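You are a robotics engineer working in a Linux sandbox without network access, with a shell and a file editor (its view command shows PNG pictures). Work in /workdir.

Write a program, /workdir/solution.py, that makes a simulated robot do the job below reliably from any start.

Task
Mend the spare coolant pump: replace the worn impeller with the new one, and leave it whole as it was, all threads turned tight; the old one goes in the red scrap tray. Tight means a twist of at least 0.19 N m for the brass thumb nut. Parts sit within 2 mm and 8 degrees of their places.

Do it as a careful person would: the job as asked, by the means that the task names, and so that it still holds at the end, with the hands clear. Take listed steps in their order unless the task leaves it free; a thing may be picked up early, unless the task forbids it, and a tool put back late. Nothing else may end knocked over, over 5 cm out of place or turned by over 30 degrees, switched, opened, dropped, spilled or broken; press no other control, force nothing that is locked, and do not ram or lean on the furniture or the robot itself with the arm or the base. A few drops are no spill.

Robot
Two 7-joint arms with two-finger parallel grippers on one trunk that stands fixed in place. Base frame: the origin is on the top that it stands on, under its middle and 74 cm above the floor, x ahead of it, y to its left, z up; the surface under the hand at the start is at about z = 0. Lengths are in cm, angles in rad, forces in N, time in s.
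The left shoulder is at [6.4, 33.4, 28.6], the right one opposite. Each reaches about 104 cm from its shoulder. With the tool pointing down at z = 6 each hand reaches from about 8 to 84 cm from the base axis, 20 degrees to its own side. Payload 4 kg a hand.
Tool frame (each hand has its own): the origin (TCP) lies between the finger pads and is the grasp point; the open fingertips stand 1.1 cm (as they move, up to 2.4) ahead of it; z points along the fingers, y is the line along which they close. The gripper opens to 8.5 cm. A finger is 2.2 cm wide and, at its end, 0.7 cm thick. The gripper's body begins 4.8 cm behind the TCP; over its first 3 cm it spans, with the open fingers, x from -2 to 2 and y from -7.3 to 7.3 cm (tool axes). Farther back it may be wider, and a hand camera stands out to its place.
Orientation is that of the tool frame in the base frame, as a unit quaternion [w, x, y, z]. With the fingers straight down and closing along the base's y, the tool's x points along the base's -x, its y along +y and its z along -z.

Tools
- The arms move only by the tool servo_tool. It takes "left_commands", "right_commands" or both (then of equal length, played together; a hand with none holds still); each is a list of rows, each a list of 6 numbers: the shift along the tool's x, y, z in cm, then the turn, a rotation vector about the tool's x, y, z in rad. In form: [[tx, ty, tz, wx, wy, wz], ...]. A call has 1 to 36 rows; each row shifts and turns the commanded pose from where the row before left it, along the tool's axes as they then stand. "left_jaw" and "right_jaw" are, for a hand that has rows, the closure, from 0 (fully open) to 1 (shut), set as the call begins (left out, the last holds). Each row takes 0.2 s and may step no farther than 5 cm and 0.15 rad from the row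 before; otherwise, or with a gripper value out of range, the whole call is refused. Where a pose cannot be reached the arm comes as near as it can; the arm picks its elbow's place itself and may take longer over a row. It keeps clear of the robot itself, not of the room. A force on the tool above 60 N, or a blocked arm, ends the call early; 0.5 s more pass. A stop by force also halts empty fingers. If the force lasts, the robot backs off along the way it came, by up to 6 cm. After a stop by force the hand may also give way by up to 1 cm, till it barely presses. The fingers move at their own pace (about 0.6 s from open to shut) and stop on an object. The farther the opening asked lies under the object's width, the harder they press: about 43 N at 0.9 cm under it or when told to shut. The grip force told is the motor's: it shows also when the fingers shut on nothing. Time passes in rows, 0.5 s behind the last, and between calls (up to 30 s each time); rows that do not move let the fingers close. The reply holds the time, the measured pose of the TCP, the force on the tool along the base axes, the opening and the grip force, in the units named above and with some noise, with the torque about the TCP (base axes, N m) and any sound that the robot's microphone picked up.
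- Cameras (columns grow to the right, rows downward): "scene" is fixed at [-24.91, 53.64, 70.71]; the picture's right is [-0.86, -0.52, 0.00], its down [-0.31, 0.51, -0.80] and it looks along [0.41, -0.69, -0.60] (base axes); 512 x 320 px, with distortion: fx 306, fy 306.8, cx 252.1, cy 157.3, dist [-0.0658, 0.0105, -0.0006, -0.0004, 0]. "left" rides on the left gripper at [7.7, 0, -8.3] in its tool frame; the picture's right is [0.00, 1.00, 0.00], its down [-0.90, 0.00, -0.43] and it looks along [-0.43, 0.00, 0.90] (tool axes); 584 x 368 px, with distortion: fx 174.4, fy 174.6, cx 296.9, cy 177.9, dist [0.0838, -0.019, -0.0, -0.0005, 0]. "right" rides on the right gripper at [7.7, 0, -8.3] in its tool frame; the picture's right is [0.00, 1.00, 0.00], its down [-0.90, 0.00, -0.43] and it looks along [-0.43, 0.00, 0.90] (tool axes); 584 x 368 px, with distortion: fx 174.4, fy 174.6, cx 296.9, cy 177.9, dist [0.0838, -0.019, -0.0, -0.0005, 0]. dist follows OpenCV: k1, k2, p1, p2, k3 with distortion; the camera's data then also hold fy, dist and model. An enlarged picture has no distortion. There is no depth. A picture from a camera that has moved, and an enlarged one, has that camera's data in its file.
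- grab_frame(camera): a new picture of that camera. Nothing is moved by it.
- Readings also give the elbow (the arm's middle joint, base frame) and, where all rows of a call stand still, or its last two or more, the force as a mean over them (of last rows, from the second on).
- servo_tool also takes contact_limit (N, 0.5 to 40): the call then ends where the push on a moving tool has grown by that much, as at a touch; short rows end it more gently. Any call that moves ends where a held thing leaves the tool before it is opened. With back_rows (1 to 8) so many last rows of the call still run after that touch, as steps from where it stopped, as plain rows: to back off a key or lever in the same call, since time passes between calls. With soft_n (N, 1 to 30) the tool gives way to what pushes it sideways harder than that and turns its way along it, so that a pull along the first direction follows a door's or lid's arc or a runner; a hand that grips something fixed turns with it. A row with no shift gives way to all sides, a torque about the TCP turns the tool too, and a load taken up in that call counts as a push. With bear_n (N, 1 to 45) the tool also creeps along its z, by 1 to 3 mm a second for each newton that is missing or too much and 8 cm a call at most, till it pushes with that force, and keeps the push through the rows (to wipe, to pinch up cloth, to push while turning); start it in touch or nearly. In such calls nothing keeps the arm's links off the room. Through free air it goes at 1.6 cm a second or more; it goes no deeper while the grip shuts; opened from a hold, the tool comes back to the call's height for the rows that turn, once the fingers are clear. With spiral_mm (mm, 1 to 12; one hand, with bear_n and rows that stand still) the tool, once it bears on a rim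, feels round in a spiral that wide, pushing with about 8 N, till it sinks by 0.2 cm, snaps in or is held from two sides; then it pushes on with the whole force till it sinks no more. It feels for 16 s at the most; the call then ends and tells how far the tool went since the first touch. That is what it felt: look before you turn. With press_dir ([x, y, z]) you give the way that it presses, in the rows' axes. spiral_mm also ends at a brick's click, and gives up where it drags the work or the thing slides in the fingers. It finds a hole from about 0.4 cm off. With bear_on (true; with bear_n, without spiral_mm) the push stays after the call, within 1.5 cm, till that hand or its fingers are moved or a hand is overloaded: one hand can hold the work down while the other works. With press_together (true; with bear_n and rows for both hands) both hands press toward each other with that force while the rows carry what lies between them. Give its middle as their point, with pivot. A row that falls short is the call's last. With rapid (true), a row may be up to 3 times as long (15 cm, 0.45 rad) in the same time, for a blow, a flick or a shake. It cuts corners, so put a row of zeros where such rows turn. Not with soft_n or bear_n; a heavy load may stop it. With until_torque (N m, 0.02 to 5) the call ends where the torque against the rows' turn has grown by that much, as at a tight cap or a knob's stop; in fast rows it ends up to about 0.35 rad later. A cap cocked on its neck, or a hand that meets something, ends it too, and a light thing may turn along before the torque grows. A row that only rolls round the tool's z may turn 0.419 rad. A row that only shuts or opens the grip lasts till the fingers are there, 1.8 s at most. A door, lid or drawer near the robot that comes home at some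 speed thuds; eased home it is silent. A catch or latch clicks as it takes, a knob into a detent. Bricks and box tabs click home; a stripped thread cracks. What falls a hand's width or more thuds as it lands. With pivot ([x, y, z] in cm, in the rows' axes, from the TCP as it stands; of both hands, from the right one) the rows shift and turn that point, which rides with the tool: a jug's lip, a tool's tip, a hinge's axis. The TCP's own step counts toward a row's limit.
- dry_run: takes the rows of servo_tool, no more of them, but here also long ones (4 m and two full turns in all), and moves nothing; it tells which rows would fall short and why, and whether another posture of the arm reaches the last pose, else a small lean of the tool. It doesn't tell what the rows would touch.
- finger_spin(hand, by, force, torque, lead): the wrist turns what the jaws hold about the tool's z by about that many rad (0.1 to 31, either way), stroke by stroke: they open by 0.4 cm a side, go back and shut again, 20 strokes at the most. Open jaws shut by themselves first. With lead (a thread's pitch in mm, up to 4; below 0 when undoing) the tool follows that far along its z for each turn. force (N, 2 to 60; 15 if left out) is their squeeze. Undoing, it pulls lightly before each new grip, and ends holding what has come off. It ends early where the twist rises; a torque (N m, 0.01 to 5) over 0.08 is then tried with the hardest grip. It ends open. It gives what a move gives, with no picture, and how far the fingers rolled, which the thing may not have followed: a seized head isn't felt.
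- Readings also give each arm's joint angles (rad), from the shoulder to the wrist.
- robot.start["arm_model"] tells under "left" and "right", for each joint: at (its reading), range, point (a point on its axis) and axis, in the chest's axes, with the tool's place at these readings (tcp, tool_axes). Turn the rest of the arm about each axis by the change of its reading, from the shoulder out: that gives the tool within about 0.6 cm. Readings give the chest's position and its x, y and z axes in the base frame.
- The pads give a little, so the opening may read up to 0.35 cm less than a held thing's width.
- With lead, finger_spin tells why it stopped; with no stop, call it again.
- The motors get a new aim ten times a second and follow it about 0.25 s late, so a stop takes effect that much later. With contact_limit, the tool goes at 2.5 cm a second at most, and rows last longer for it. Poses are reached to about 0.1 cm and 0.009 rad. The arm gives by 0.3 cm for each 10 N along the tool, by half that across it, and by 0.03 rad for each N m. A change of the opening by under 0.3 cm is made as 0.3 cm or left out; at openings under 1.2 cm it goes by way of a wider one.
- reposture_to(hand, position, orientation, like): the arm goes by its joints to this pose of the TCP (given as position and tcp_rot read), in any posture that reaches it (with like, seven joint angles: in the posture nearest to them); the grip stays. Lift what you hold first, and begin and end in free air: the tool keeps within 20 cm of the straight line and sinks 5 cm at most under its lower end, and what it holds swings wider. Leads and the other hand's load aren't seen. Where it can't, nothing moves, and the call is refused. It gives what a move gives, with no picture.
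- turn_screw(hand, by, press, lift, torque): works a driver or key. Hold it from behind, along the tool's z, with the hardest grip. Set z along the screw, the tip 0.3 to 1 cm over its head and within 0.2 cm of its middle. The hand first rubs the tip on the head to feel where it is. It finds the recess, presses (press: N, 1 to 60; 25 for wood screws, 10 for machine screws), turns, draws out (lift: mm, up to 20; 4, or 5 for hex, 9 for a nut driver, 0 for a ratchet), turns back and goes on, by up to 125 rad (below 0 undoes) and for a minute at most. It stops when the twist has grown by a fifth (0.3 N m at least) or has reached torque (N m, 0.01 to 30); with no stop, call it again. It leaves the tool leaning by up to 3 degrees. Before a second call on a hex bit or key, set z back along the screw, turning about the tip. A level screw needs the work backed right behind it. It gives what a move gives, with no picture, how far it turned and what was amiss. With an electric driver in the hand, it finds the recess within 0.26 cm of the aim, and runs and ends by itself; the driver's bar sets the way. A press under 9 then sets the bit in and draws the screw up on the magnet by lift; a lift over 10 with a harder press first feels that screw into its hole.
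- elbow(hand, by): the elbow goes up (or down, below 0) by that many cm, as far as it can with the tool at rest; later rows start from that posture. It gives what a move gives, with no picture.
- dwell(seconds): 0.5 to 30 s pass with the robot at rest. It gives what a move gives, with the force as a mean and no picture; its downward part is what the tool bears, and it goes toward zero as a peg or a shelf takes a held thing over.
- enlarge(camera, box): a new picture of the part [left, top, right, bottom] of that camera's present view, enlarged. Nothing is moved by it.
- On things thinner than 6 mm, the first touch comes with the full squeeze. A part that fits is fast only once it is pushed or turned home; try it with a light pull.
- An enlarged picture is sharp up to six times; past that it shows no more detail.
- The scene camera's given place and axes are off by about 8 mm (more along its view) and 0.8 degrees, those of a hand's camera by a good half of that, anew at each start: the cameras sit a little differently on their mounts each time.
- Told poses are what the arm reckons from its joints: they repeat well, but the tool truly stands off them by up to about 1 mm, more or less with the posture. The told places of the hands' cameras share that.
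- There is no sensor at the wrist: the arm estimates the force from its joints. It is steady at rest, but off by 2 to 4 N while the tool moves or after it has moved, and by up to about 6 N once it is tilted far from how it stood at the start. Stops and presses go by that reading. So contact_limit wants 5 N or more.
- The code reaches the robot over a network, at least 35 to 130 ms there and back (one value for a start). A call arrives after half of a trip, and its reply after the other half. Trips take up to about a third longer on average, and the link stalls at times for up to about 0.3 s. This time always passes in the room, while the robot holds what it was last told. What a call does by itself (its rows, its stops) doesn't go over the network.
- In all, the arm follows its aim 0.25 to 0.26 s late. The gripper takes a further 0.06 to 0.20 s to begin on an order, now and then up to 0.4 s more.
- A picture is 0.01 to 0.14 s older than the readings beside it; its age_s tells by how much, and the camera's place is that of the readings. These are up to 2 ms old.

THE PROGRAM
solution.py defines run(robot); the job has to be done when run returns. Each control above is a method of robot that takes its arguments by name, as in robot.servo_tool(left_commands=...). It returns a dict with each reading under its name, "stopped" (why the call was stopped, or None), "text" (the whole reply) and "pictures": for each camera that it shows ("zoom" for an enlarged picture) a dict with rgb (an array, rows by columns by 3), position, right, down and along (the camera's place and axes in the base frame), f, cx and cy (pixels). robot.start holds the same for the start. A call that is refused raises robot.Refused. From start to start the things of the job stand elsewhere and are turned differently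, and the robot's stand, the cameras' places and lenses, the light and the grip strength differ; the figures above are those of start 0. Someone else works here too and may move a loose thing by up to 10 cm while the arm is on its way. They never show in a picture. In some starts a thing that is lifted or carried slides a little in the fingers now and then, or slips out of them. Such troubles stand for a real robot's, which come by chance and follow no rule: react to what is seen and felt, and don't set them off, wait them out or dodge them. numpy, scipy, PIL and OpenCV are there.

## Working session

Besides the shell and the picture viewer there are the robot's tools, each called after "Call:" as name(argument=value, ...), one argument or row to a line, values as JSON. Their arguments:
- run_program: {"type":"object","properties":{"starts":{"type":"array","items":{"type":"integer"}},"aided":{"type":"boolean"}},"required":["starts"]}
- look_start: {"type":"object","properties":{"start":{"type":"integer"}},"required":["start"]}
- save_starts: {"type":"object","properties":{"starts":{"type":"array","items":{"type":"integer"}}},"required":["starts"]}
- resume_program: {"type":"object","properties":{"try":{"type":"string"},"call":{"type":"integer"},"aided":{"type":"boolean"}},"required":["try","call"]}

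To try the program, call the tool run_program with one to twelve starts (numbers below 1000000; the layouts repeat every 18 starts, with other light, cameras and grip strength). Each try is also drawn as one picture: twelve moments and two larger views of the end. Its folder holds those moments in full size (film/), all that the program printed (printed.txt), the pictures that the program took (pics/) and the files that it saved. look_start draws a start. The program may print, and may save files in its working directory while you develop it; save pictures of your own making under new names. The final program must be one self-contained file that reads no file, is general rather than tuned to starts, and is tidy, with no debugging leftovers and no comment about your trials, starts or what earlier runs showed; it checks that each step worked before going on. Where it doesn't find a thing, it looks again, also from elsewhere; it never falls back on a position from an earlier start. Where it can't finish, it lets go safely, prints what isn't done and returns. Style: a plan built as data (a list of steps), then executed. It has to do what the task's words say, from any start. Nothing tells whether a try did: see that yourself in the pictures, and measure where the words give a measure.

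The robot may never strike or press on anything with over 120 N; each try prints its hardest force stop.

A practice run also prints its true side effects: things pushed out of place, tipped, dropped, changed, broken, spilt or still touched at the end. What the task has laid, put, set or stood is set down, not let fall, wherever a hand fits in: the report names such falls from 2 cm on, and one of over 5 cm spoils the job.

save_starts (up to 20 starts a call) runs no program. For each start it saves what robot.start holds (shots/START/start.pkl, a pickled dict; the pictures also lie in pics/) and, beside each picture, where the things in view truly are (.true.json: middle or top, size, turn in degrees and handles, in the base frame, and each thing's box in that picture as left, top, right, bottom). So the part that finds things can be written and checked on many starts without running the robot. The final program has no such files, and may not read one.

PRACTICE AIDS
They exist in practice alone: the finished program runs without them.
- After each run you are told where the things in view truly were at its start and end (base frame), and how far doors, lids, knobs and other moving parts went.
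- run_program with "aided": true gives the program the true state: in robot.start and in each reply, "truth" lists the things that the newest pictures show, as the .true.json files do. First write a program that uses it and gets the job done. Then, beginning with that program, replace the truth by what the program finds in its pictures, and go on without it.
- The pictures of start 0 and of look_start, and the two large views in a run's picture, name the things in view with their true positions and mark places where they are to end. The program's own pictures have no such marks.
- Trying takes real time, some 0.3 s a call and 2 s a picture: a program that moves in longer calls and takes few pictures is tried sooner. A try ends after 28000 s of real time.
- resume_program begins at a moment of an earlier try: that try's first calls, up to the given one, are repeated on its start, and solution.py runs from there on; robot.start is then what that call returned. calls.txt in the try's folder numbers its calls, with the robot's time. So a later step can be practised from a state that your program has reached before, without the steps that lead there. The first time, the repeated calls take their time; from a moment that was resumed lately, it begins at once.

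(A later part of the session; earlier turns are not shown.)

```bash
cd /workdir && cat src/a_head.py src/b_parts.py src/c_vision.py
```

```text
"""Replace the impeller of the spare coolant pump.

One arm does the work while the other stands clear. Its hand camera is calibrated on the pump,
and every part is located by fitting a model of its edges to enlarged pictures: before it is
gripped, in the fingers, and after it is let go. Lengths are in cm, angles in rad, forces in N.
"""
import re
from contextlib import suppress
from dataclasses import dataclass
from typing import Callable

import cv2
import numpy as np
from scipy.optimize import least_squares
from scipy.spatial.transform import Rotation

UP = np.array([0.0, 0.0, 1.0])
DEG = np.pi / 180


class Trouble(Exception):
    """A step did not work."""


class OutOfReach(Trouble):
    """The arm has no clear way to a place."""


# ---------------------------------------------------------------------------------- geometry

def turn(vector):
    return Rotation.from_rotvec(vector).as_matrix()


def turn_vector(matrix):
    return Rotation.from_matrix(matrix).as_rotvec()


def wrap(angle, period=2 * np.pi):
    return (angle + period / 2) % period - period / 2


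def bearing(vector):
    return np.arctan2(vector[1], vector[0])


def heading(angle):
    return np.stack([np.cos(angle), np.sin(angle), np.zeros_like(angle)], -1)


def length(vectors):
    return np.linalg.norm(vectors, axis=-1)


class Pose:
    """A place p and axes R in the base frame."""

    def __init__(self, p, R=np.eye(3)):
        self.p, self.R = np.array(p, float), np.array(R, float)

    def __call__(self, points):
        return np.asarray(points, float) @ self.R.T + self.p

    def __mul__(self, other):
        return Pose(self(other.p), self.R @ other.R)

    def inverse(self):
        return Pose(-self.R.T @ self.p, self.R.T)

    def shifted(self, shift):
        return Pose(self.p + shift, self.R)

    def at_height(self, z):
        return Pose([self.p[0], self.p[1], z], self.R)

    def swung(self, angle, about=None):
        """This pose turned about the vertical through a point, by default its own place."""
        about = self.p if about is None else about
        spin = turn(angle * UP)
        return Pose(about + spin @ (self.p - about), spin @ self.R)

    @property
    def yaw(self):
        return bearing(self.R[:, 0])

    @property
    def tilt(self):
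        return np.arccos(np.clip(self.R[2, 2], -1, 1))


def upright(p, yaw=0.0):
    return Pose(p, turn(yaw * UP))


def tool_axes(yaw, lean=0.0):
    """Fingers down, camera toward yaw; lean moves the wrist toward the camera's side."""
    return turn(yaw * UP) @ turn([0, lean, 0]) @ np.diag([1.0, -1.0, -1.0])


# ------------------------------------------------------------------------------------- parts
# An edge model lists points and tangents, in the part's frame, of the edges seen from an eye.
# A part's origin is the middle of its underside; the pump's x axis runs through its studs.

STUD_OFFSET, STUD_TOP, PIN_TOP = 5.8, 13.4, 12.8
IMPELLER_SEAT, COVER_SEAT, NUT_SEAT, CAP_SEAT = 9.3, 10.9, 11.72, 11.9
PITCH, THREAD_TURNS = 0.1, 6.0
TRAY_HALF, TRAY_FLOOR, TRAY_RIM = np.array([7.5, 6.0, 0.0]), 0.4, 3.0


def ring(radius, z, count, x=0.0, y=0.0, near=None, far=None):
    """A level circle, or its arc that is near to or far from an eye."""
    out = heading((np.arange(count) + 0.5) * 2 * np.pi / count)
    for eye, sign, least in ((near, 1, 0.3), (far, -1, -0.3)):
        if eye is not None:
            out = out[sign * out @ heading(bearing(eye - [x, y, 0])) > least]
    return np.hstack([radius * out + [x, y, z], np.cross(UP, out)])


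def square(half, z, count):
    sides = []
    for out in heading(np.arange(4) * np.pi / 2):
        along = np.cross(UP, out)
        sides += [np.r_[half * (out + t * along) + z * UP, along]
                  for t in np.linspace(-0.8, 0.8, count)]
    return np.array(sides)


def flange_outline(z):
    """The rounded rhomb that the cover and the pump's top share."""
    slant = np.arccos((4.2 - 1.3) / STUD_OFFSET)
    out = heading(np.r_[np.linspace(0.1, slant, 5), [slant] * 6, np.linspace(slant, 1.5, 4)])
    blend = np.r_[[0.0] * 5, np.linspace(0.15, 0.85, 6), [1.0] * 4][:, None]
    quarter = np.hstack([(1 - blend) * [STUD_OFFSET, 0, 0] + (1.3 + 2.9 * blend) * out + z * UP,
                         np.cross(UP, out)])
    return np.vstack([quarter * [a, b, 1, a, b, 1] for a in (-1, 1) for b in (-1, 1)])


def placed(edges, eye, x, z):
    return edges(eye - [x, 0, z]) + [x, 0, z, 0, 0, 0]


def nut_edges(eye):
    return np.vstack([ring(1.17, 1.49, 64, far=eye), ring(1.18, 0.41, 64, near=eye),
                      ring(0.32, 1.46, 20)])


def cap_edges(eye):
    return np.vstack([ring(0.6, 1.4, 24), ring(0.8, 1.2, 36), ring(0.8, 0.0, 60, near=eye)])


def strainer_edges(eye):
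    middles = np.vstack([1.3 * heading(np.arange(12) * np.pi / 6),
                         0.6 * heading(np.arange(4) * np.pi / 2)])
    return np.vstack([ring(0.2, 3.6, 8, x, y) for x, y, _ in middles])


def cover_edges(eye):
    holes = [ring(0.32, 0.72, 14, x) for x in (-STUD_OFFSET, STUD_OFFSET)]
    return np.vstack([strainer_edges(eye), flange_outline(0.77)] + holes)


def impeller_edges(eye):
    return np.vstack([ring(1.06, 2.6, 40), square(0.57, 2.6, 5), square(0.465, 2.5, 9),
                      ring(2.8, 0.05, 72, near=eye)])


def closed_pump_edges(eye):
    nuts = [placed(nut_edges, eye, x, NUT_SEAT)[:-20] for x in (-STUD_OFFSET, STUD_OFFSET)]
    return np.vstack([placed(strainer_edges, eye, 0, COVER_SEAT)] + nuts)


def pump_outline(eye):
    nuts = [ring(1.17, NUT_SEAT + 1.49, 24, x) for x in (-STUD_OFFSET, STUD_OFFSET)]
    return np.vstack([flange_outline(COVER_SEAT + 0.77)] + nuts)


def tray_edges(eye):
    return square(TRAY_HALF, TRAY_RIM, 20)


@dataclass(eq=False)
class Part:
    name: str
    edges: Callable
    width: float          # where it is gripped
    hold: float           # height of the fingertips above its underside
    height: float
    discs: tuple          # (x, radius) of circles that cover its footprint
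    period: float         # the turn after which it looks the same; 0 if it is round
    seat_x: float
    seat_z: float
    entry: float          # height of its underside where it meets the pin or the studs
    colour: str
    pose: Pose = None
    lost: bool = True

    @property
    def radius(self):
        return max(abs(x) + r for x, r in self.discs)

    @property
    def opening(self):
        return self.width + 1.3

    def corners(self, pose, margin):
        x, y = self.radius + margin, max(r for _, r in self.discs) + margin
        return pose(box((-x, x), (-y, y), (0, self.height)))

    def grip(self, yaw, lean=0.0, place=None):
        """The tool's pose for a grip; a leaning hand grips with the lower corners of its pads."""
        axes, aside = tool_axes(yaw, lean), 1.1 * np.sin(lean)
        height = self.hold + (1.1 - abs(aside)) * abs(np.sin(lean))
        place = self.pose.p if place is None else place
        return Pose(place + height * UP - axes @ [aside, 0, FINGERTIP], axes)


def pump_parts():
    def nut(name, x):
        return Part(name, nut_edges, 2.4, 0.4, 1.5, ((0, 1.2),), 0, x, NUT_SEAT, STUD_TOP, "brass")

    def impeller(name, colour):
        return Part(name, impeller_edges, 2.2, 1.72, 2.6, ((0, 2.8),), np.pi / 2,
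                    0, IMPELLER_SEAT, PIN_TOP, colour)

    rhomb = ((-5.8, 1.4), (-3.5, 2.6), (0, 4.2), (3.5, 2.6), (5.8, 1.4))
    parts = [nut("near nut", -STUD_OFFSET), nut("far nut", STUD_OFFSET),
             Part("cover", cover_edges, 3.8, 1.2, 3.6, rhomb, np.pi, 0, COVER_SEAT, STUD_TOP, "grey"),
             Part("cap", cap_edges, 1.6, 0.35, 1.4, ((0, 0.8),), 0, 0, CAP_SEAT, PIN_TOP, "grey"),
             impeller("worn impeller", "brown"), impeller("new impeller", "brass")]
    return {part.name: part for part in parts}


# ------------------------------------------------------------------------------------ vision

class Lens:
    """The geometry of a picture that is taken from the pose camera."""

    def __init__(self, picture, camera):
        self.camera = camera
        self.focal = np.array([picture["f"], picture.get("fy", picture["f"])])
        self.middle = np.array([picture["cx"], picture["cy"]])
        self.bend = np.array(picture.get("dist", [0, 0]))[:2]
        self.size = np.array(np.shape(picture["rgb"])[1::-1])

    def stretch(self, flat):
        r2 = np.minimum((flat ** 2).sum(-1, keepdims=True), 4.5)
        return 1 + self.bend[0] * r2 + self.bend[1] * r2 ** 2

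    def project(self, points):
        local = (np.asarray(points, float) - self.camera.p) @ self.camera.R
        flat = local[..., :2] / np.maximum(local[..., 2:], 0.05)
        return flat * self.stretch(flat) * self.focal + self.middle

    def pixels_per_cm(self, point):
        return self.focal[0] / max((point - self.camera.p) @ self.camera.R[:, 2], 1.0)

    def on_level(self, pixels, z):
        """Where the rays through these pixels meet the height z."""
        bent = flat = (np.asarray(pixels, float) - self.middle) / self.focal
        for _ in range(8):
            flat = bent / self.stretch(flat)
        rays = flat @ self.camera.R[:, :2].T + self.camera.R[:, 2]
        return self.camera.p + rays * (z - self.camera.p[2]) / np.minimum(rays[..., 2:], -0.05)


class View(Lens):
    """A hand camera's picture, without the part of it that the gripper hides."""

    def __init__(self, picture, tool, mount, gap):
        super().__init__(picture, tool * mount)
        self.tool, self.rgb = tool, np.asarray(picture["rgb"])
        self.open = np.ones(self.rgb.shape[:2], np.uint8)
        for corners in finger_boxes(gap):
            cv2.fillConvexPoly(self.open, cv2.convexHull(np.int32(self.project(tool(corners)))), 0)
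        sharp, soft = (cv2.GaussianBlur(np.float32(self.rgb), (0, 0), s) for s in (0.9, 4.0))
        opponents = np.float32([[0.33, 1, 0.5], [0.33, -1, 0.5], [0.33, 0, -1]])
        self.slopes = [cv2.Sobel(sharp, -1, *d, scale=0.125) / (soft + 20) @ opponents
                       for d in ((1, 0), (0, 1))]

    @staticmethod
    def sample(image, pixels):
        grid = np.float32(pixels).reshape(-1, pixels.shape[-2], 2)
        values = cv2.remap(image, grid, None, cv2.INTER_LINEAR)
        return values.reshape(pixels.shape[:-1] + image.shape[2:])

    def shows(self, pixels):
        return self.sample(np.float32(self.open), pixels) > 0.99

    def trace(self, edges, pose):
        """A model's edge points in view, with their pixels and their normals in the picture."""
        model = edges(pose.inverse()(self.camera.p))
        pixels = self.project(pose(model[:, :3]))
        along = self.project(pose(model[:, :3] + 0.01 * model[:, 3:])) - pixels
        normals = along[:, ::-1] * [1, -1] / (length(along)[:, None] + 1e-9)
        return model[:, :3], pixels, normals

    def contrast(self, pixels, normals):
        """How strong an edge with these normals is at these pixels."""
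        du, dv = (self.sample(slope, pixels) for slope in self.slopes)
        nu, nv = normals[..., :1], normals[..., 1:]
        return np.maximum(length(du * nu + dv * nv) - 0.7 * length(du * nv - dv * nu), 0)

    def search(self, edges, guesses, reach, step, keep=3):
        """The poses that match best among all level shifts of the guesses."""
        blur = int(self.pixels_per_cm(guesses[0].p) * step / 2 + 0.5) * 2 + 1
        du, dv = self.slopes
        maps = []
        for nu, nv, _ in heading(np.arange(12) * np.pi / 12).astype(np.float32):
            strength = length(du * nu + dv * nv) - 1.5 * length(du * nv - dv * nu)
            strength = np.tanh(np.maximum(strength, 0) / 0.02) * self.open
            maps.append(np.pad(cv2.dilate(strength, np.ones((blur, blur), np.uint8)), 1))
        maps = np.array(maps)
        ticks = np.arange(-reach, reach + step / 2, step)
        shifts = np.stack(np.meshgrid(ticks, ticks, 0.0), -1).reshape(-1, 3)
        found = []
        for guess in guesses:
            points, _, normals = self.trace(edges, guess)
            bins = np.round(bearing(normals.T) * 12 / np.pi).astype(int) % 12
            pixels = self.project(guess(points) + shifts[:, None])
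            pixels = np.clip(np.round(pixels) + 1, 0, self.size + 1).astype(int)
            scores = maps[bins, pixels[..., 1], pixels[..., 0]].mean(1)
            for _ in range(keep):
                best = scores.argmax()
                found.append((scores[best], guess.shifted(shifts[best])))
                scores[length(shifts - shifts[best]) < 2.5 * step] = 0
        return [pose for _, pose in sorted(found, key=lambda f: -f[0])[:keep]]

    def match(self, edges, pose, span):
        """For each edge point in view, the picture's edge within span pixels and its weight."""
        points, pixels, normals = self.trace(edges, pose)
        seen = self.shows(pixels)
        seen[0] |= not seen.any()
        points, pixels, normals = points[seen], pixels[seen], normals[seen]
        offsets = np.arange(-span - 0.5, span + 0.6, 0.5)
        profile = self.contrast(pixels[:, None] + offsets[:, None] * normals[:, None],
                                normals[:, None])
        before, here, after = profile[:, :-2], profile[:, 1:-1], profile[:, 2:]
        merit = np.tanh(here / 0.03) * (here >= before) * (here > after)
        rows = np.arange(len(points))
        best = rows, (merit * np.exp(-0.5 * (offsets[1:-1] / span) ** 2)).argmax(1)
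        bend = np.minimum(before[best] - 2 * here[best] + after[best], -1e-6)
        offset = offsets[1:-1][best[1]] + np.clip((before[best] - after[best]) / (4 * bend), -1, 1)
        weight = np.clip((here[best] - 0.004) / 0.01, 0, 1) * (merit[best] > 0)
        return points, pixels + offset[:, None] * normals, normals, weight, seen.mean()

    def fit(self, edges, guess, slack):
        """Refine a pose; slack is how far it may be off, along and about its own axes.

        Returns the pose and the share of the model's edges that the picture confirms.
        """
        slack = np.array(slack, float)

        def posed(x):
            return guess * Pose(x[:3] * slack[:3], turn(x[3:] * slack[3:]))

        def misfit(x):
            return ((self.project(posed(x)(points)) - pixels) * normals).sum(1)

        x = np.zeros(6)
        wide = max(3.0, 0.1 * self.pixels_per_cm(guess.p))
        for span in np.geomspace(wide, 2.0, 7):
            points, pixels, normals, weight, share = self.match(edges, posed(x), span)
            error = misfit(x)
            slope = np.column_stack([(misfit(x + 0.01 * e) - error) / 0.01 for e in np.eye(6)])
            change = np.zeros(6)
            for _ in range(4):
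                trust = weight / (1 + ((error + slope @ change) / (0.35 * span)) ** 2)
                change = -np.linalg.solve(slope.T * trust @ slope + 2 * np.eye(6),
                                          slope.T * trust @ error + 2 * x)
            x = x + change
        support = (weight * (np.abs(misfit(x)) < max(1.0, 0.3 * wide))).mean()
        return posed(x), support * min(1.0, share / 0.55)

    def locate(self, edges, guesses, reach, slack):
        step = max(0.08, reach / 22)
        fits = [self.fit(edges, pose, slack) for pose in self.search(edges, guesses, reach, step)]
        return max(fits, key=lambda f: f[1])

    def chroma(self):
        tone = np.log(cv2.GaussianBlur(np.float32(self.rgb), (0, 0), 0.9) + 4)
        return tone[..., :2] - tone[..., 1:]

    def colours(self, wood):
        """Masks of the colours that matter, judged against the bench's wood."""
        red, yellow = np.moveaxis(self.chroma() - wood, -1, 0)
        masks = {"wood": (np.abs(red) < 0.07) & (yellow > -0.1) & (yellow < 0.13),
                 "brass": (yellow > 0.2) & (red > -0.12) & (red < 0.4),
                 "red": (red > 0.33) & (yellow < 0.2),
                 "green": (red < -0.19) & (yellow > -0.1),
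                 "grey": (yellow < -0.1) & (red < 0),
                 "brown": (red > 0.06) & (red < 0.33) & (yellow < 0.05)}
        return {name: mask & (self.open > 0) for name, mask in masks.items()}

    def blobs(self, mask, z):
        """Middle (at the height z) and area in square cm of each patch of a mask."""
        _, _, stats, middles = cv2.connectedComponentsWithStats(np.uint8(mask))
        places = self.on_level(middles[1:], z)
        return [(place, count / self.pixels_per_cm(place) ** 2)
                for place, count in zip(places, stats[1:, cv2.CC_STAT_AREA])]
```

```bash
cd /workdir && cat src/d_arm.py src/e_bench.py
```

```text
# -------------------------------------------------------------------------------------- arms

UPPER_ARM, FOREARM, WRIST_TO_TCP, FINGERTIP, FULL_GAP = 42.1, 31.4, 31.0, 2.33, 8.5
MOST_ROWS = 36


def box(xs, ys, zs):
    return np.array([[x, y, z] for x in xs for y in ys for z in zs], float)


def finger_boxes(gap):
    """Corners, in the tool's frame, of boxes round what the camera sees of the gripper."""
    tip, half = FINGERTIP + 0.05 - 1.2 * (gap / FULL_GAP) ** 2.5, gap / 2
    boxes = [box((-2, 2.2), (-4.5, 4.5), (-6, -4.5))]
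    for side in ([1, 1, 1], [1, -1, 1]):
        boxes += [box((-1.15, 1.15), (half - 0.03, half + 1.3), (tip - 3.9, tip)) * side,
                  box((-2, 2), (half - 0.3, half + 3.4), (tip - 5.5, tip - 3.5)) * side,
                  box((-2, 2), (half / 2 - 0.5, 7.4), (-6, tip - 5)) * side]
    return boxes


def hand_spheres(gap):
    """Middles and radii, in the tool's frame, of spheres that fill the hand and its camera."""
    half = gap / 2
    paired = [(0.55, half + 0.4, 1.7, 0.6), (-0.55, half + 0.4, 1.7, 0.6), (0, half + 0.4, 0.3, 1.1),
              (0, half + 1.5, -2.4, 1.7), (0, half / 2 + 3.2, -4.6, 1.6), (0, 5.0, -7, 1.6),
              (0, 2, -7.5, 2.5), (5.5, 2.5, -15, 2.2)]
    single = [(-3.8, 0, -9.3, 2.0), (-3.8, 0, -11.2, 2.0), (8, 0, -9.8, 2.0), (5.5, 0, -15, 2.2),
              (0, 0, -WRIST_TO_TCP, 5.2)] + [(0, 0, -h, 3.9) for h in (12, 16, 20, 24, 28)]
    return np.vstack([paired, np.multiply(paired, [1, -1, 1, 1]), single])


def row_between(start, end):
    step = start.inverse() * end
    return [float(v) for v in np.r_[step.p, turn_vector(step.R)]]


def between(start, end, share):
    return Pose(start.p + share * (end.p - start.p),
                start.R @ turn(share * turn_vector(start.R.T @ end.R)))


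class Arm:
    def __init__(self, robot, hand):
        self.robot, self.hand = robot, hand
        self.model = robot.start["arm_model"][hand]
        self.chest = Pose(robot.start["chest position"], np.transpose(robot.start["chest axes"]))
        self.shoulder = self.chest(self.model["point"][0][:2] + self.model["point"][1][2:])
        self.read(robot.start)
        self.aim, self.facing = self.pose, np.inf
        self.picture = robot.start["pictures"][hand]
        axes = np.column_stack([self.picture[k] for k in ("right", "down", "along")])
        self.mount = self.pose.inverse() * Pose(self.picture["position"], axes)

    def read(self, reply):
        w, x, y, z = reply[f"{self.hand}_tcp_rot"]
        self.pose = Pose(reply[f"{self.hand}_position"], Rotation.from_quat([x, y, z, w]).as_matrix())
        self.gap = reply[f"{self.hand}_finger_gap"]
        self.force = np.array(reply[f"{self.hand}_ft_force"])
        self.twist = reply[f"{self.hand}_ft_torque"][2]
        self.joints = np.array(reply[f"{self.hand}_joint angles"])
        return reply

    def rest(self):
        self.read(self.robot.dwell(seconds=0.5))

    def move(self, *poses, step=3.5, twist=0.14, gap=None, wait=0, **options):
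        """Go through poses, after wait rows at rest; returns why it was stopped, or None."""
        scatter = length(self.aim.p - self.pose.p) < 0.35
        path = [between(self.pose, self.aim, 0.5 * scatter)] * (wait + 1)
        for end in poses:
            start = path[-1]
            whole = row_between(start, end)
            count = int(max(length(whole[:3]) / step, length(whole[3:]) / twist)) + 1
            path += [between(start, end, (k + 1) / count) for k in range(count)]
        rows = [row_between(a, b) for a, b in zip(path, path[1:])]
        if gap is not None:
            options[f"{self.hand}_jaw"] = float(np.clip(1 - gap / FULL_GAP, 0, 1))
        for first in range(0, len(rows), MOST_ROWS):
            options[f"{self.hand}_commands"] = rows[first:first + MOST_ROWS]
            stopped = self.read(self.robot.servo_tool(**options))["stopped"]
            if stopped:
                self.aim = self.pose
                return stopped
        self.aim = path[-1]
        return None

    def set_gap(self, gap):
        self.move(gap=gap, wait=1)

    def can_follow(self, poses):
        """How many of these poses the arm gets to before it would fall short."""
        rows = [row_between(a, b) for a, b in zip([self.pose, *poses], poses)]
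        text = self.robot.dry_run(**{f"{self.hand}_commands": rows})["text"]
        short = re.search(r"fall short: rows? (\d+)", text)
        return int(short.group(1)) - 1 if short else len(poses)

    def outward(self, pose):
        return bearing(pose([0, 0, -WRIST_TO_TCP]) - self.shoulder)

    def roll(self, pose):
        """How far the last joint is from the middle of its range."""
        return wrap(pose.yaw - self.outward(pose))

    def sweep(self, corners):
        """Poses along a way, turning so that the last joint never has to pass its stop."""
        way = corners[:1]
        for start, end in zip(corners, corners[1:]):
            swing = self.roll(end) - self.roll(start) + wrap(self.outward(end) - self.outward(start))
            count = int(max(length(end.p - start.p) / 3.4, abs(swing) / 0.13)) + 1
            way += [between(start, end.swung(-swing), share).swung(share * swing)
                    for share in np.arange(1, count + 1) / count]
        return way

    def spheres(self, pose, gap):
        """Spheres that fill hand and forearm at a pose, or None if it is out of reach."""
        wrist = pose([0, 0, -WRIST_TO_TCP])
        span = length(wrist - self.shoulder)
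        if not 25.5 < span < 71.5 or abs(self.roll(pose)) > 2.8:
            return None
        rise = (np.arcsin((wrist[2] - self.shoulder[2]) / span)
                + np.arccos((UPPER_ARM ** 2 + span ** 2 - FOREARM ** 2) / (2 * UPPER_ARM * span)))
        upper_arm = np.cos(rise) * heading(self.outward(pose)) + np.sin(rise) * UP
        elbow = self.shoulder + UPPER_ARM * upper_arm
        if (wrist - elbow) @ pose.R[:, 2] < FOREARM * np.cos(1.95):
            return None
        hand = hand_spheres(gap)
        forearm = [np.r_[wrist + share * (elbow - wrist), 4.6] for share in (0.2, 0.4, 0.6, 0.8)]
        return np.vstack([np.column_stack([pose(hand[:, :3]), hand[:, 3]]), forearm])

    def pose_at(self, joints):
        pose = self.chest
        for axis, point, change in zip(self.model["axis"], self.model["point"],
                                       joints - np.array(self.model["at"])):
            spin = turn(np.array(axis) * change)
            pose = pose * Pose(point - spin @ point, spin)
        return pose * Pose(self.model["tcp"], np.transpose(self.model["tool_axes"]))

    def facing_for(self, point):
        side = np.sign(self.shoulder[1])
        return side * np.clip(side * bearing(point - self.shoulder), -1.9, 1.0)

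    def stand_clear(self, point):
        """Raise the hand, with the shoulder's narrow side to a point and the arm leaning from it."""
        sign, side = self.model["axis"][0][2], np.sign(self.shoulder[1])
        facing = self.facing = self.facing_for(point)
        goal = np.array([sign * facing, -0.25, sign * (facing - 0.2 * side), 0.75, 0, 1.6,
                         self.joints[6]])
        for share in (1.0, 0.5, 1.0, 0.3, 0.5, 1.0):
            if np.abs(goal - self.joints).max() < 0.25:
                break
            joints = self.joints + share * (goal - self.joints)
            pose = self.pose_at(joints)
            x, y, z, w = Rotation.from_matrix(pose.R).as_quat().tolist()
            with suppress(self.robot.Refused):
                self.read(self.robot.reposture_to(hand=self.hand, position=pose.p.tolist(),
                                                  orientation=[w, x, y, z], like=joints.tolist()))

    def look_wide(self):
        picture = self.robot.grab_frame(camera=self.hand)["pictures"][self.hand]
        return View(picture, self.pose, self.mount, self.gap)

    def look_at(self, points):
        """An enlarged picture, taken at rest, that holds these points."""
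        self.rest()
        lens = Lens(self.picture, self.pose * self.mount)
        pixels = lens.project(points)
        half = lens.size / 2 * np.clip((np.ptp(pixels, axis=0) / lens.size).max(), 1 / 6, 0.9)
        middle = np.clip((pixels.min(0) + pixels.max(0)) / 2, half, lens.size - half)
        frame = [int(round(v)) for v in np.r_[middle - half, middle + half]]
        picture = self.robot.enlarge(camera=self.hand, box=frame)["pictures"]["zoom"]
        return View(picture, self.pose, self.mount, self.gap)

# ------------------------------------------------------------------------------------- bench
# A solid is an upright prism round a level line: its two ends, a radius and the top's height.

def solid(start, end, radius, top):
    return [start[0], start[1], end[0], end[1], radius, top]


def fence(pose, half, radius, top):
    corners = pose(np.multiply([[1, 1, 0], [-1, 1, 0], [-1, -1, 0], [1, -1, 0]], half))
    return [solid(a, b, radius, top) for a, b in zip(corners, np.roll(corners, 1, 0))]


def pump_solids(pump):
    shapes = (((STUD_OFFSET, 0, 0), 1.4, 13.9), ((3.5, 0, 0), 2.6, 11.7), ((0, 0, 0), 4.5, 11.7),
              ((0, 0, 0), 1.9, 14.5), ((0, 6, 0), 1.1, 10.7))
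    return ([solid(pump(end), pump(np.negative(end)), radius, top) for end, radius, top in shapes]
            + fence(pump, [5.2, 5.2, 0], 1.3, 1.4))


def part_solids(part, pose):
    top = pose.p[2] + part.height
    return [solid(pose([x, 0, 0]), pose([x, 0, 0]), radius, top) for x, radius in part.discs]


def robot_solids(arms):
    foot = [solid((-10, 0), (5, 0), 3.2, 10.6), solid((0, 0), (0, 0), 5.5, 8)]
    mast = [solid((1 - 0.24 * z, 0), (1 - 0.24 * z, 0), 2.2, z + 6) for z in range(10, 70, 8)]
    return foot + mast + [solid(arm.shoulder, arm.shoulder, 4.8, 45) for arm in arms]


def level_distances(points, solids):
    solids = np.asarray(solids, float)
    line = solids[:, 2:4] - solids[:, :2]
    offset = points[..., None, :2] - solids[:, :2]
    share = np.clip((offset * line).sum(-1) / ((line ** 2).sum(-1) + 1e-9), 0, 1)
    return length(offset - share[..., None] * line) - solids[:, 4]


def clearance(spheres, solids):
    """The least distance between any of the spheres and any of the solids."""
    if not solids:
        return np.inf
    aside = level_distances(spheres, solids)
    above = spheres[:, 2:3] - np.asarray(solids)[:, 5]
    distance = (np.hypot(np.maximum(aside, 0), np.maximum(above, 0))
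                + np.minimum(np.maximum(aside, above), 0))
    return (distance - spheres[:, 3:]).min()


class BenchMap:
    """Which cells of the bench top were last seen as bare wood."""
    CELL = 0.5

    def __init__(self):
        self.cells = np.stack(np.meshgrid(np.arange(-30, 60, self.CELL), np.arange(-75, 75, self.CELL),
                                          0.0, indexing="ij"), -1)[:, :, 0]
        self.bare = np.zeros(self.cells.shape[:2], bool)
        self.covered = np.zeros_like(self.bare)
        self.top = np.zeros_like(self.bare)
        self.wood = None

    def index(self, points):
        steps = np.round((points[..., :2] - self.cells[0, 0, :2]) / self.CELL).astype(int)
        return tuple(np.moveaxis(np.clip(steps, 0, np.array(self.bare.shape) - 1), -1, 0))

    def depth(self, mask):
        """How far each cell lies inside a mask."""
        return cv2.distanceTransform(np.pad(np.uint8(mask), 1), cv2.DIST_L2, 5)[1:-1, 1:-1] * self.CELL

    def update(self, view, solids, load=None):
        """Take in a wide picture, leaving out what known solids or the hand's load hide."""
        in_sight = cv2.erode(view.open, np.ones((9, 9), np.uint8))
        rim = heading(np.arange(12) * np.pi / 6)
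        hulls = [] if load is None else [load]
        for ax, ay, bx, by, radius, top in solids:
            ends = box([0], [0], np.linspace(0, min(top, view.camera.p[2] - 3), 5))
            ends = np.vstack([ends + [ax, ay, 0], ends + [bx, by, 0]])
            hulls.append((ends[:, None] + (radius + 0.7) * rim).reshape(-1, 3))
        for points in hulls:
            cv2.fillConvexPoly(in_sight, cv2.convexHull(np.int32(view.project(points))), 0)
        pixels = view.project(self.cells)
        steep = length(self.cells - view.camera.p) < 2.2 * view.camera.p[2]
        seen = (view.sample(np.float32(in_sight), pixels) > 0.99) & steep
        known = self.bare if self.bare.any() else length(self.cells - [12, 0, 0]) < 18
        if (seen & known).sum() > 200:
            self.wood = np.median(view.sample(view.chroma(), pixels)[seen & known], axis=0)
        wood = cv2.medianBlur(np.uint8(view.colours(self.wood)["wood"]), 3)
        wood = view.sample(np.float32(wood), pixels) > 0.5
        self.bare = np.where(seen, wood, self.bare)
        self.covered = np.where(seen, ~wood, self.covered)
        count, labels = cv2.connectedComponents(np.uint8(self.depth(self.bare) > 1.6))
        wide = np.isin(labels, [k for k in range(1, count) if (labels == k).sum() > 150])
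        wide = self.bare & (self.depth(~wide) < 2.2)
        if wide.any():
            outline = cv2.convexHull(cv2.findNonZero(np.uint8(wide | self.top)))
            self.top = cv2.fillConvexPoly(np.uint8(self.top), outline, 1) > 0

    def strangers(self, known):
        """Solids over large things on the bench that are none of the known ones."""
        inside = self.depth((self.depth(~(self.covered & self.top)) < 1.2) & self.top)
        cells, inside = self.cells[::4, ::4], inside[::4, ::4]
        found = (inside > 4) & (inside < 8) & (level_distances(cells, known).min(-1) > 6.5)
        return [solid(cell, cell, deep, min(27, 5 * deep))
                for cell, deep in zip(cells[found], inside[found])]
```

```bash
cd /workdir && cat src/f_place.py
```

```text
# --------------------------------------------------------------------------------- workplace

TRAVEL, HOVER = 21.0, 4.0
YAWS = np.arange(-180, 180, 15) * DEG
ON_A_LEVEL = (1, 1, 0.05, 0.003, 0.003, 0.15)


class Workplace:
    """What is known of the bench, and how the working arm moves and looks about over it."""

    def __init__(self, robot):
        self.arms = [Arm(robot, hand) for hand in ("left", "right")]
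        self.arm, self.other = sorted(self.arms, key=lambda arm: abs(arm.pose.p[1]))
        self.parts, self.bench, self.strangers = pump_parts(), BenchMap(), []
        self.pump = self.tray = None
        self.load = self.held = None    # the part in the fingers and its pose in the tool's frame

    def things(self, but=None):
        """Solids of the known things; leaving out a part on the pump leaves out the pump."""
        solids = robot_solids(self.arms)
        if self.pump and not (but is self.pump or but and but.pose.p[2] > 5):
            solids += pump_solids(self.pump)
        if self.tray:
            solids += fence(self.tray, TRAY_HALF - 0.2, 0.3, TRAY_RIM)
        for part in self.parts.values():
            if not part.lost and part not in (but, self.load) and part.pose.p[2] < 5:
                solids += part_solids(part, part.pose)
        return solids

    def room(self, poses, gap, but=None):
        """How far hand, forearm and load stay from everything at these poses."""
        spheres = [self.arm.spheres(pose, gap) for pose in poses]
        if any(s is None for s in spheres):
            return -np.inf
        for pose in poses if self.load else ():
            spheres += [np.r_[(pose * self.held)([x, 0, r]), r] for x, r in self.load.discs]
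        return clearance(np.vstack(spheres), self.things(but) + self.strangers)

    def ranked(self, options, gap, but=None):
        """Of pairs of a tool pose and its cost, the poses that leave room, the best first."""
        costs = {}
        for pose, cost in options:
            room = self.room([pose.shifted(z * UP) for z in (0, 3, 7)], gap, but)
            if room > 0.2:
                costs[pose] = cost + max(0, 2.5 - room) + 3 * max(0, abs(self.arm.roll(pose)) - 2.0)
        return sorted(costs, key=costs.get)

    def ways(self, goal):
        start = self.arm.pose
        if length((start.p - goal.p)[:2]) < 1.5 and length(turn_vector(start.R.T @ goal.R)) < 0.2:
            yield [goal]
        up, down = (pose.at_height(max(pose.p[2], TRAVEL)) for pose in (start, goal))
        hub = Pose([24, 0, max(up.p[2], down.p[2], 28)], tool_axes(0))
        least = min(1.5, self.room([up, down], self.arm.gap) - 0.2)
        for vias in ([], [Pose(up.p, down.R)], [Pose(down.p, up.R)], [hub],
                     [Pose(hub.p, up.R), Pose(hub.p, down.R)], [up.at_height(36), down.at_height(36)]):
            way = self.arm.sweep([up, *vias, down])
            if self.room(way, self.arm.gap) >= least:
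                yield way + [goal]

    def move(self, *poses, **options):
        """Move the arm, and notice if its load is lost on the way."""
        stopped = self.arm.move(*poses, **options)
        self.check_load(stopped)
        return stopped

    def check_load(self, stopped=None):
        if self.load and (self.arm.gap < self.load.width - 0.5 or "left the tool" in (stopped or "")):
            part, self.load = self.load, None
            part.pose, part.lost = self.arm.pose * self.held, True
            raise Trouble(f"the {part.name} slipped out of the fingers")

    def go_above(self, poses, above, gap=None):
        """Travel to a height above the first of the poses that the arm can get to; returns it."""
        for pose in poses[:12]:
            goal = pose.shifted(above * UP)
            for way in self.ways(goal):
                checks = way[:-2:len(way) // 30 + 1] + way[-2:] + [pose]
                if self.arm.can_follow(checks) == len(checks):
                    stopped = self.move(*way, gap=gap)
                    if stopped or length(self.arm.pose.p - goal.p) > 1:
                        raise Trouble("the arm did not get where it was sent")
                    return pose
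        raise OutOfReach("the arm finds no way there")

    def go_to_view(self, place, yaw=0.0):
        """Bring the hand near a place and a yaw, for a look."""
        nearer = np.array([24, 0, place[2]]) - place
        options = [(Pose(place + share * nearer, tool_axes(y)),
                    3 * abs(wrap(y - yaw)) + 0.6 * share * length(nearer))
                   for y in YAWS for share in (0, 0.2, 0.5)]
        self.go_above(self.ranked(options, self.arm.gap), 0)

    def glance(self):
        """A wide picture, which also goes into the map of the bench."""
        view = self.arm.look_wide()
        load = self.load.corners(self.arm.pose * self.held, 0.5) if self.load else None
        self.bench.update(view, self.things(), load)
        return view

    def look_for(self, name, detect, near=None):
        """Look from one place after another until detect finds the thing."""
        side = np.sign(self.other.shoulder[1])
        views = [((24, 8 * side, 42), 0), ((20, 22 * side, 36), 0), ((20, -8 * side, 36), 0),
                 ((14, 8 * side, 40), 2.2 * side), ((22, 36 * side, 36), 1.2 * side)]
        if near is not None:
            views[:0] = [((near[0], near[1], 27), yaw) for yaw in (0, 2.0 * side)]
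        for place, yaw in views:
            with suppress(OutOfReach):
                self.go_to_view(np.array(place, float), yaw)
                found = detect(self.glance())
                if found:
                    return found
        raise Trouble(f"the {name} is nowhere to be seen")

    def patches(self, view, colour, z, least, most):
        """Places of the patches of a colour that have a fitting area."""
        found = view.blobs(view.colours(self.bench.wood)[colour], z)
        return [place for place, area in found if least < area < most and length(place) < 85]

    def detect_pump(self, view):
        for place in sorted(self.patches(view, "green", 7, 6, 150), key=length)[:4]:
            zoom = self.arm.look_at(place + box((-11, 11), (-11, 11), (6,)))
            guesses = [upright(place - 7 * UP, yaw) for yaw in np.arange(0, 180, 3) * DEG]
            fits = [zoom.locate(closed_pump_edges, [rough.swung(a * DEG) for a in range(-4, 5)], 1.0,
                                (1, 1, 1, 0.01, 0.01, 0.05))
                    for rough in zoom.search(pump_outline, guesses, 7, 0.3)]
            pose, support = max(fits, key=lambda f: f[1])
            if support > 0.6:
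                away = bearing(pose.p - self.arm.shoulder)
                return upright(pose.at_height(0).p, away + wrap(pose.yaw - away, np.pi))
        return None

    def detect_tray(self, view):
        for place in self.patches(view, "red", 1.5, 40, 400):
            guesses = [upright(place - 1.5 * UP, yaw) for yaw in np.arange(0, 180, 5) * DEG]
            pose, support = view.locate(tray_edges, guesses, 5, ON_A_LEVEL)
            if support > 0.55:
                return pose
        return None

    def detect_part(self, view, part):
        if part.pose and length((part.pose.p - self.seat(part).p)[:2]) < 3:
            pose = self.inspect(part, self.seat(part))
            if pose:
                return pose
        area = np.pi * part.radius * max(r for _, r in part.discs)
        last = part.pose or self.pump
        places = [place * [1, 1, 0]
                  for place in self.patches(view, part.colour, part.height / 3, 0.4 * area, 2.5 * area)]
        others = [p.pose.p for p in self.parts.values() if p is not part and not p.lost]
        for place in sorted(places, key=lambda place: length(place - last.p))[:5]:
            if all(length(place - other) > 1.5 for other in others):
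                pose = self.inspect(part, upright(place, last.yaw), 2.0, part.period / 2)
                if pose:
                    return pose
        return None

    def inspect(self, part, guess, reach=1.0, swing=0.1):
        """A part's pose from a close look near a guess, or None if it is not there."""
        view = self.arm.look_at(part.corners(guess, reach))
        turns = np.arange(-swing, swing + 0.01, 0.05) if part.period else [0]
        pose, support = view.locate(part.edges, [guess.swung(a) for a in turns], reach, ON_A_LEVEL)
        return upright(pose.at_height(guess.p[2]).p, pose.yaw) if support > 0.55 else None

    def find(self, part):
        if part.lost:
            part.pose = self.look_for(part.name, lambda view: self.detect_part(view, part),
                                      part.pose and part.pose.p)
            part.lost = False

    def seat(self, part):
        return self.pump * Pose([part.seat_x, 0, part.seat_z])

    def calibrate(self):
        """Fit the camera's mount and the pump's place to pictures taken from several sides."""
        side, shots = np.sign(self.other.shoulder[1]), []
        for x, z, yaw in ((0, 30, 0), (STUD_OFFSET, 20, 0), (0, 19, -0.5), (-STUD_OFFSET, 19, 0),
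                          (-STUD_OFFSET, 20, 1.3), (-2, 20, 2.6), (-2, 30, 2.6)):
            self.go_to_view(self.pump([x, 0, z]), side * yaw)
            view = self.arm.look_at(self.pump(box((-8, 8), (-3, 3), (NUT_SEAT, 14.5))))
            pose, support = view.locate(closed_pump_edges, [self.pump], 1.8, (1, 1, 1, 0.01, 0.01, 0.03))
            if support > 0.55:
                shots.append((view, view.match(closed_pump_edges, pose, 2)))
        if len(shots) < 5:
            raise Trouble("too few pictures show the pump")

        def solution(x):
            return (self.arm.mount * Pose(0.4 * x[:3], turn(0.006 * x[3:6])),
                    self.pump * upright([x[6], x[7], 0], 0.03 * x[8]))

        def misfits(x):
            mount, pump = solution(x)
            errors = [x]
            for (view, (points, pixels, normals, weight, _)), play in zip(shots, x[9:].reshape(-1, 6)):
                view.camera = view.tool * Pose(0.04 * play[:3], turn(0.0015 * play[3:])) * mount
                error = ((view.project(pump(points)) - pixels) * normals).sum(1)
                errors.append(1.5 * weight * np.tanh(error / 1.5))
            return np.concatenate(errors)

        self.arm.mount, self.pump = solution(least_squares(misfits, np.zeros(9 + 6 * len(shots))).x)

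    def free_spots(self, part, taken=()):
        """Poses on bare bench where a part can lie, with their costs, the best first."""
        bench, spots = self.bench, []
        cells = bench.cells[::3, ::3].reshape(-1, 3)
        reach = length((cells - self.arm.shoulder)[:, :2])
        cells = cells[(reach > 27) & (reach < 68) & (length(cells - self.pump.p) < 35)]
        free = np.minimum(bench.depth(~bench.covered),
                          level_distances(bench.cells, self.things() + list(taken)).min(-1))
        free = np.where(bench.bare, np.minimum(free, bench.depth(bench.top)), 0)
        tall = [s for s in self.things() + self.strangers if s[5] > 6]
        for yaw in self.pump.yaw + np.arange(0, np.pi if len(part.discs) > 1 else 0.1, np.pi / 6):
            margin = np.min([free[bench.index(cells + x * heading(yaw))] - r for x, r in part.discs], 0)
            costs = (np.maximum(0, 5 - margin) + 0.08 * length(cells - self.pump.p)
                     + 0.6 * abs(wrap(yaw - self.pump.yaw, np.pi))
                     + 0.5 * np.maximum(0, 9 - level_distances(cells, tall).min(-1)))
            spots += [(upright(cell, yaw), cost) for cell, cost in zip(cells[margin > 1.5], costs[margin > 1.5])]
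        return sorted(spots, key=lambda spot: spot[1])
```

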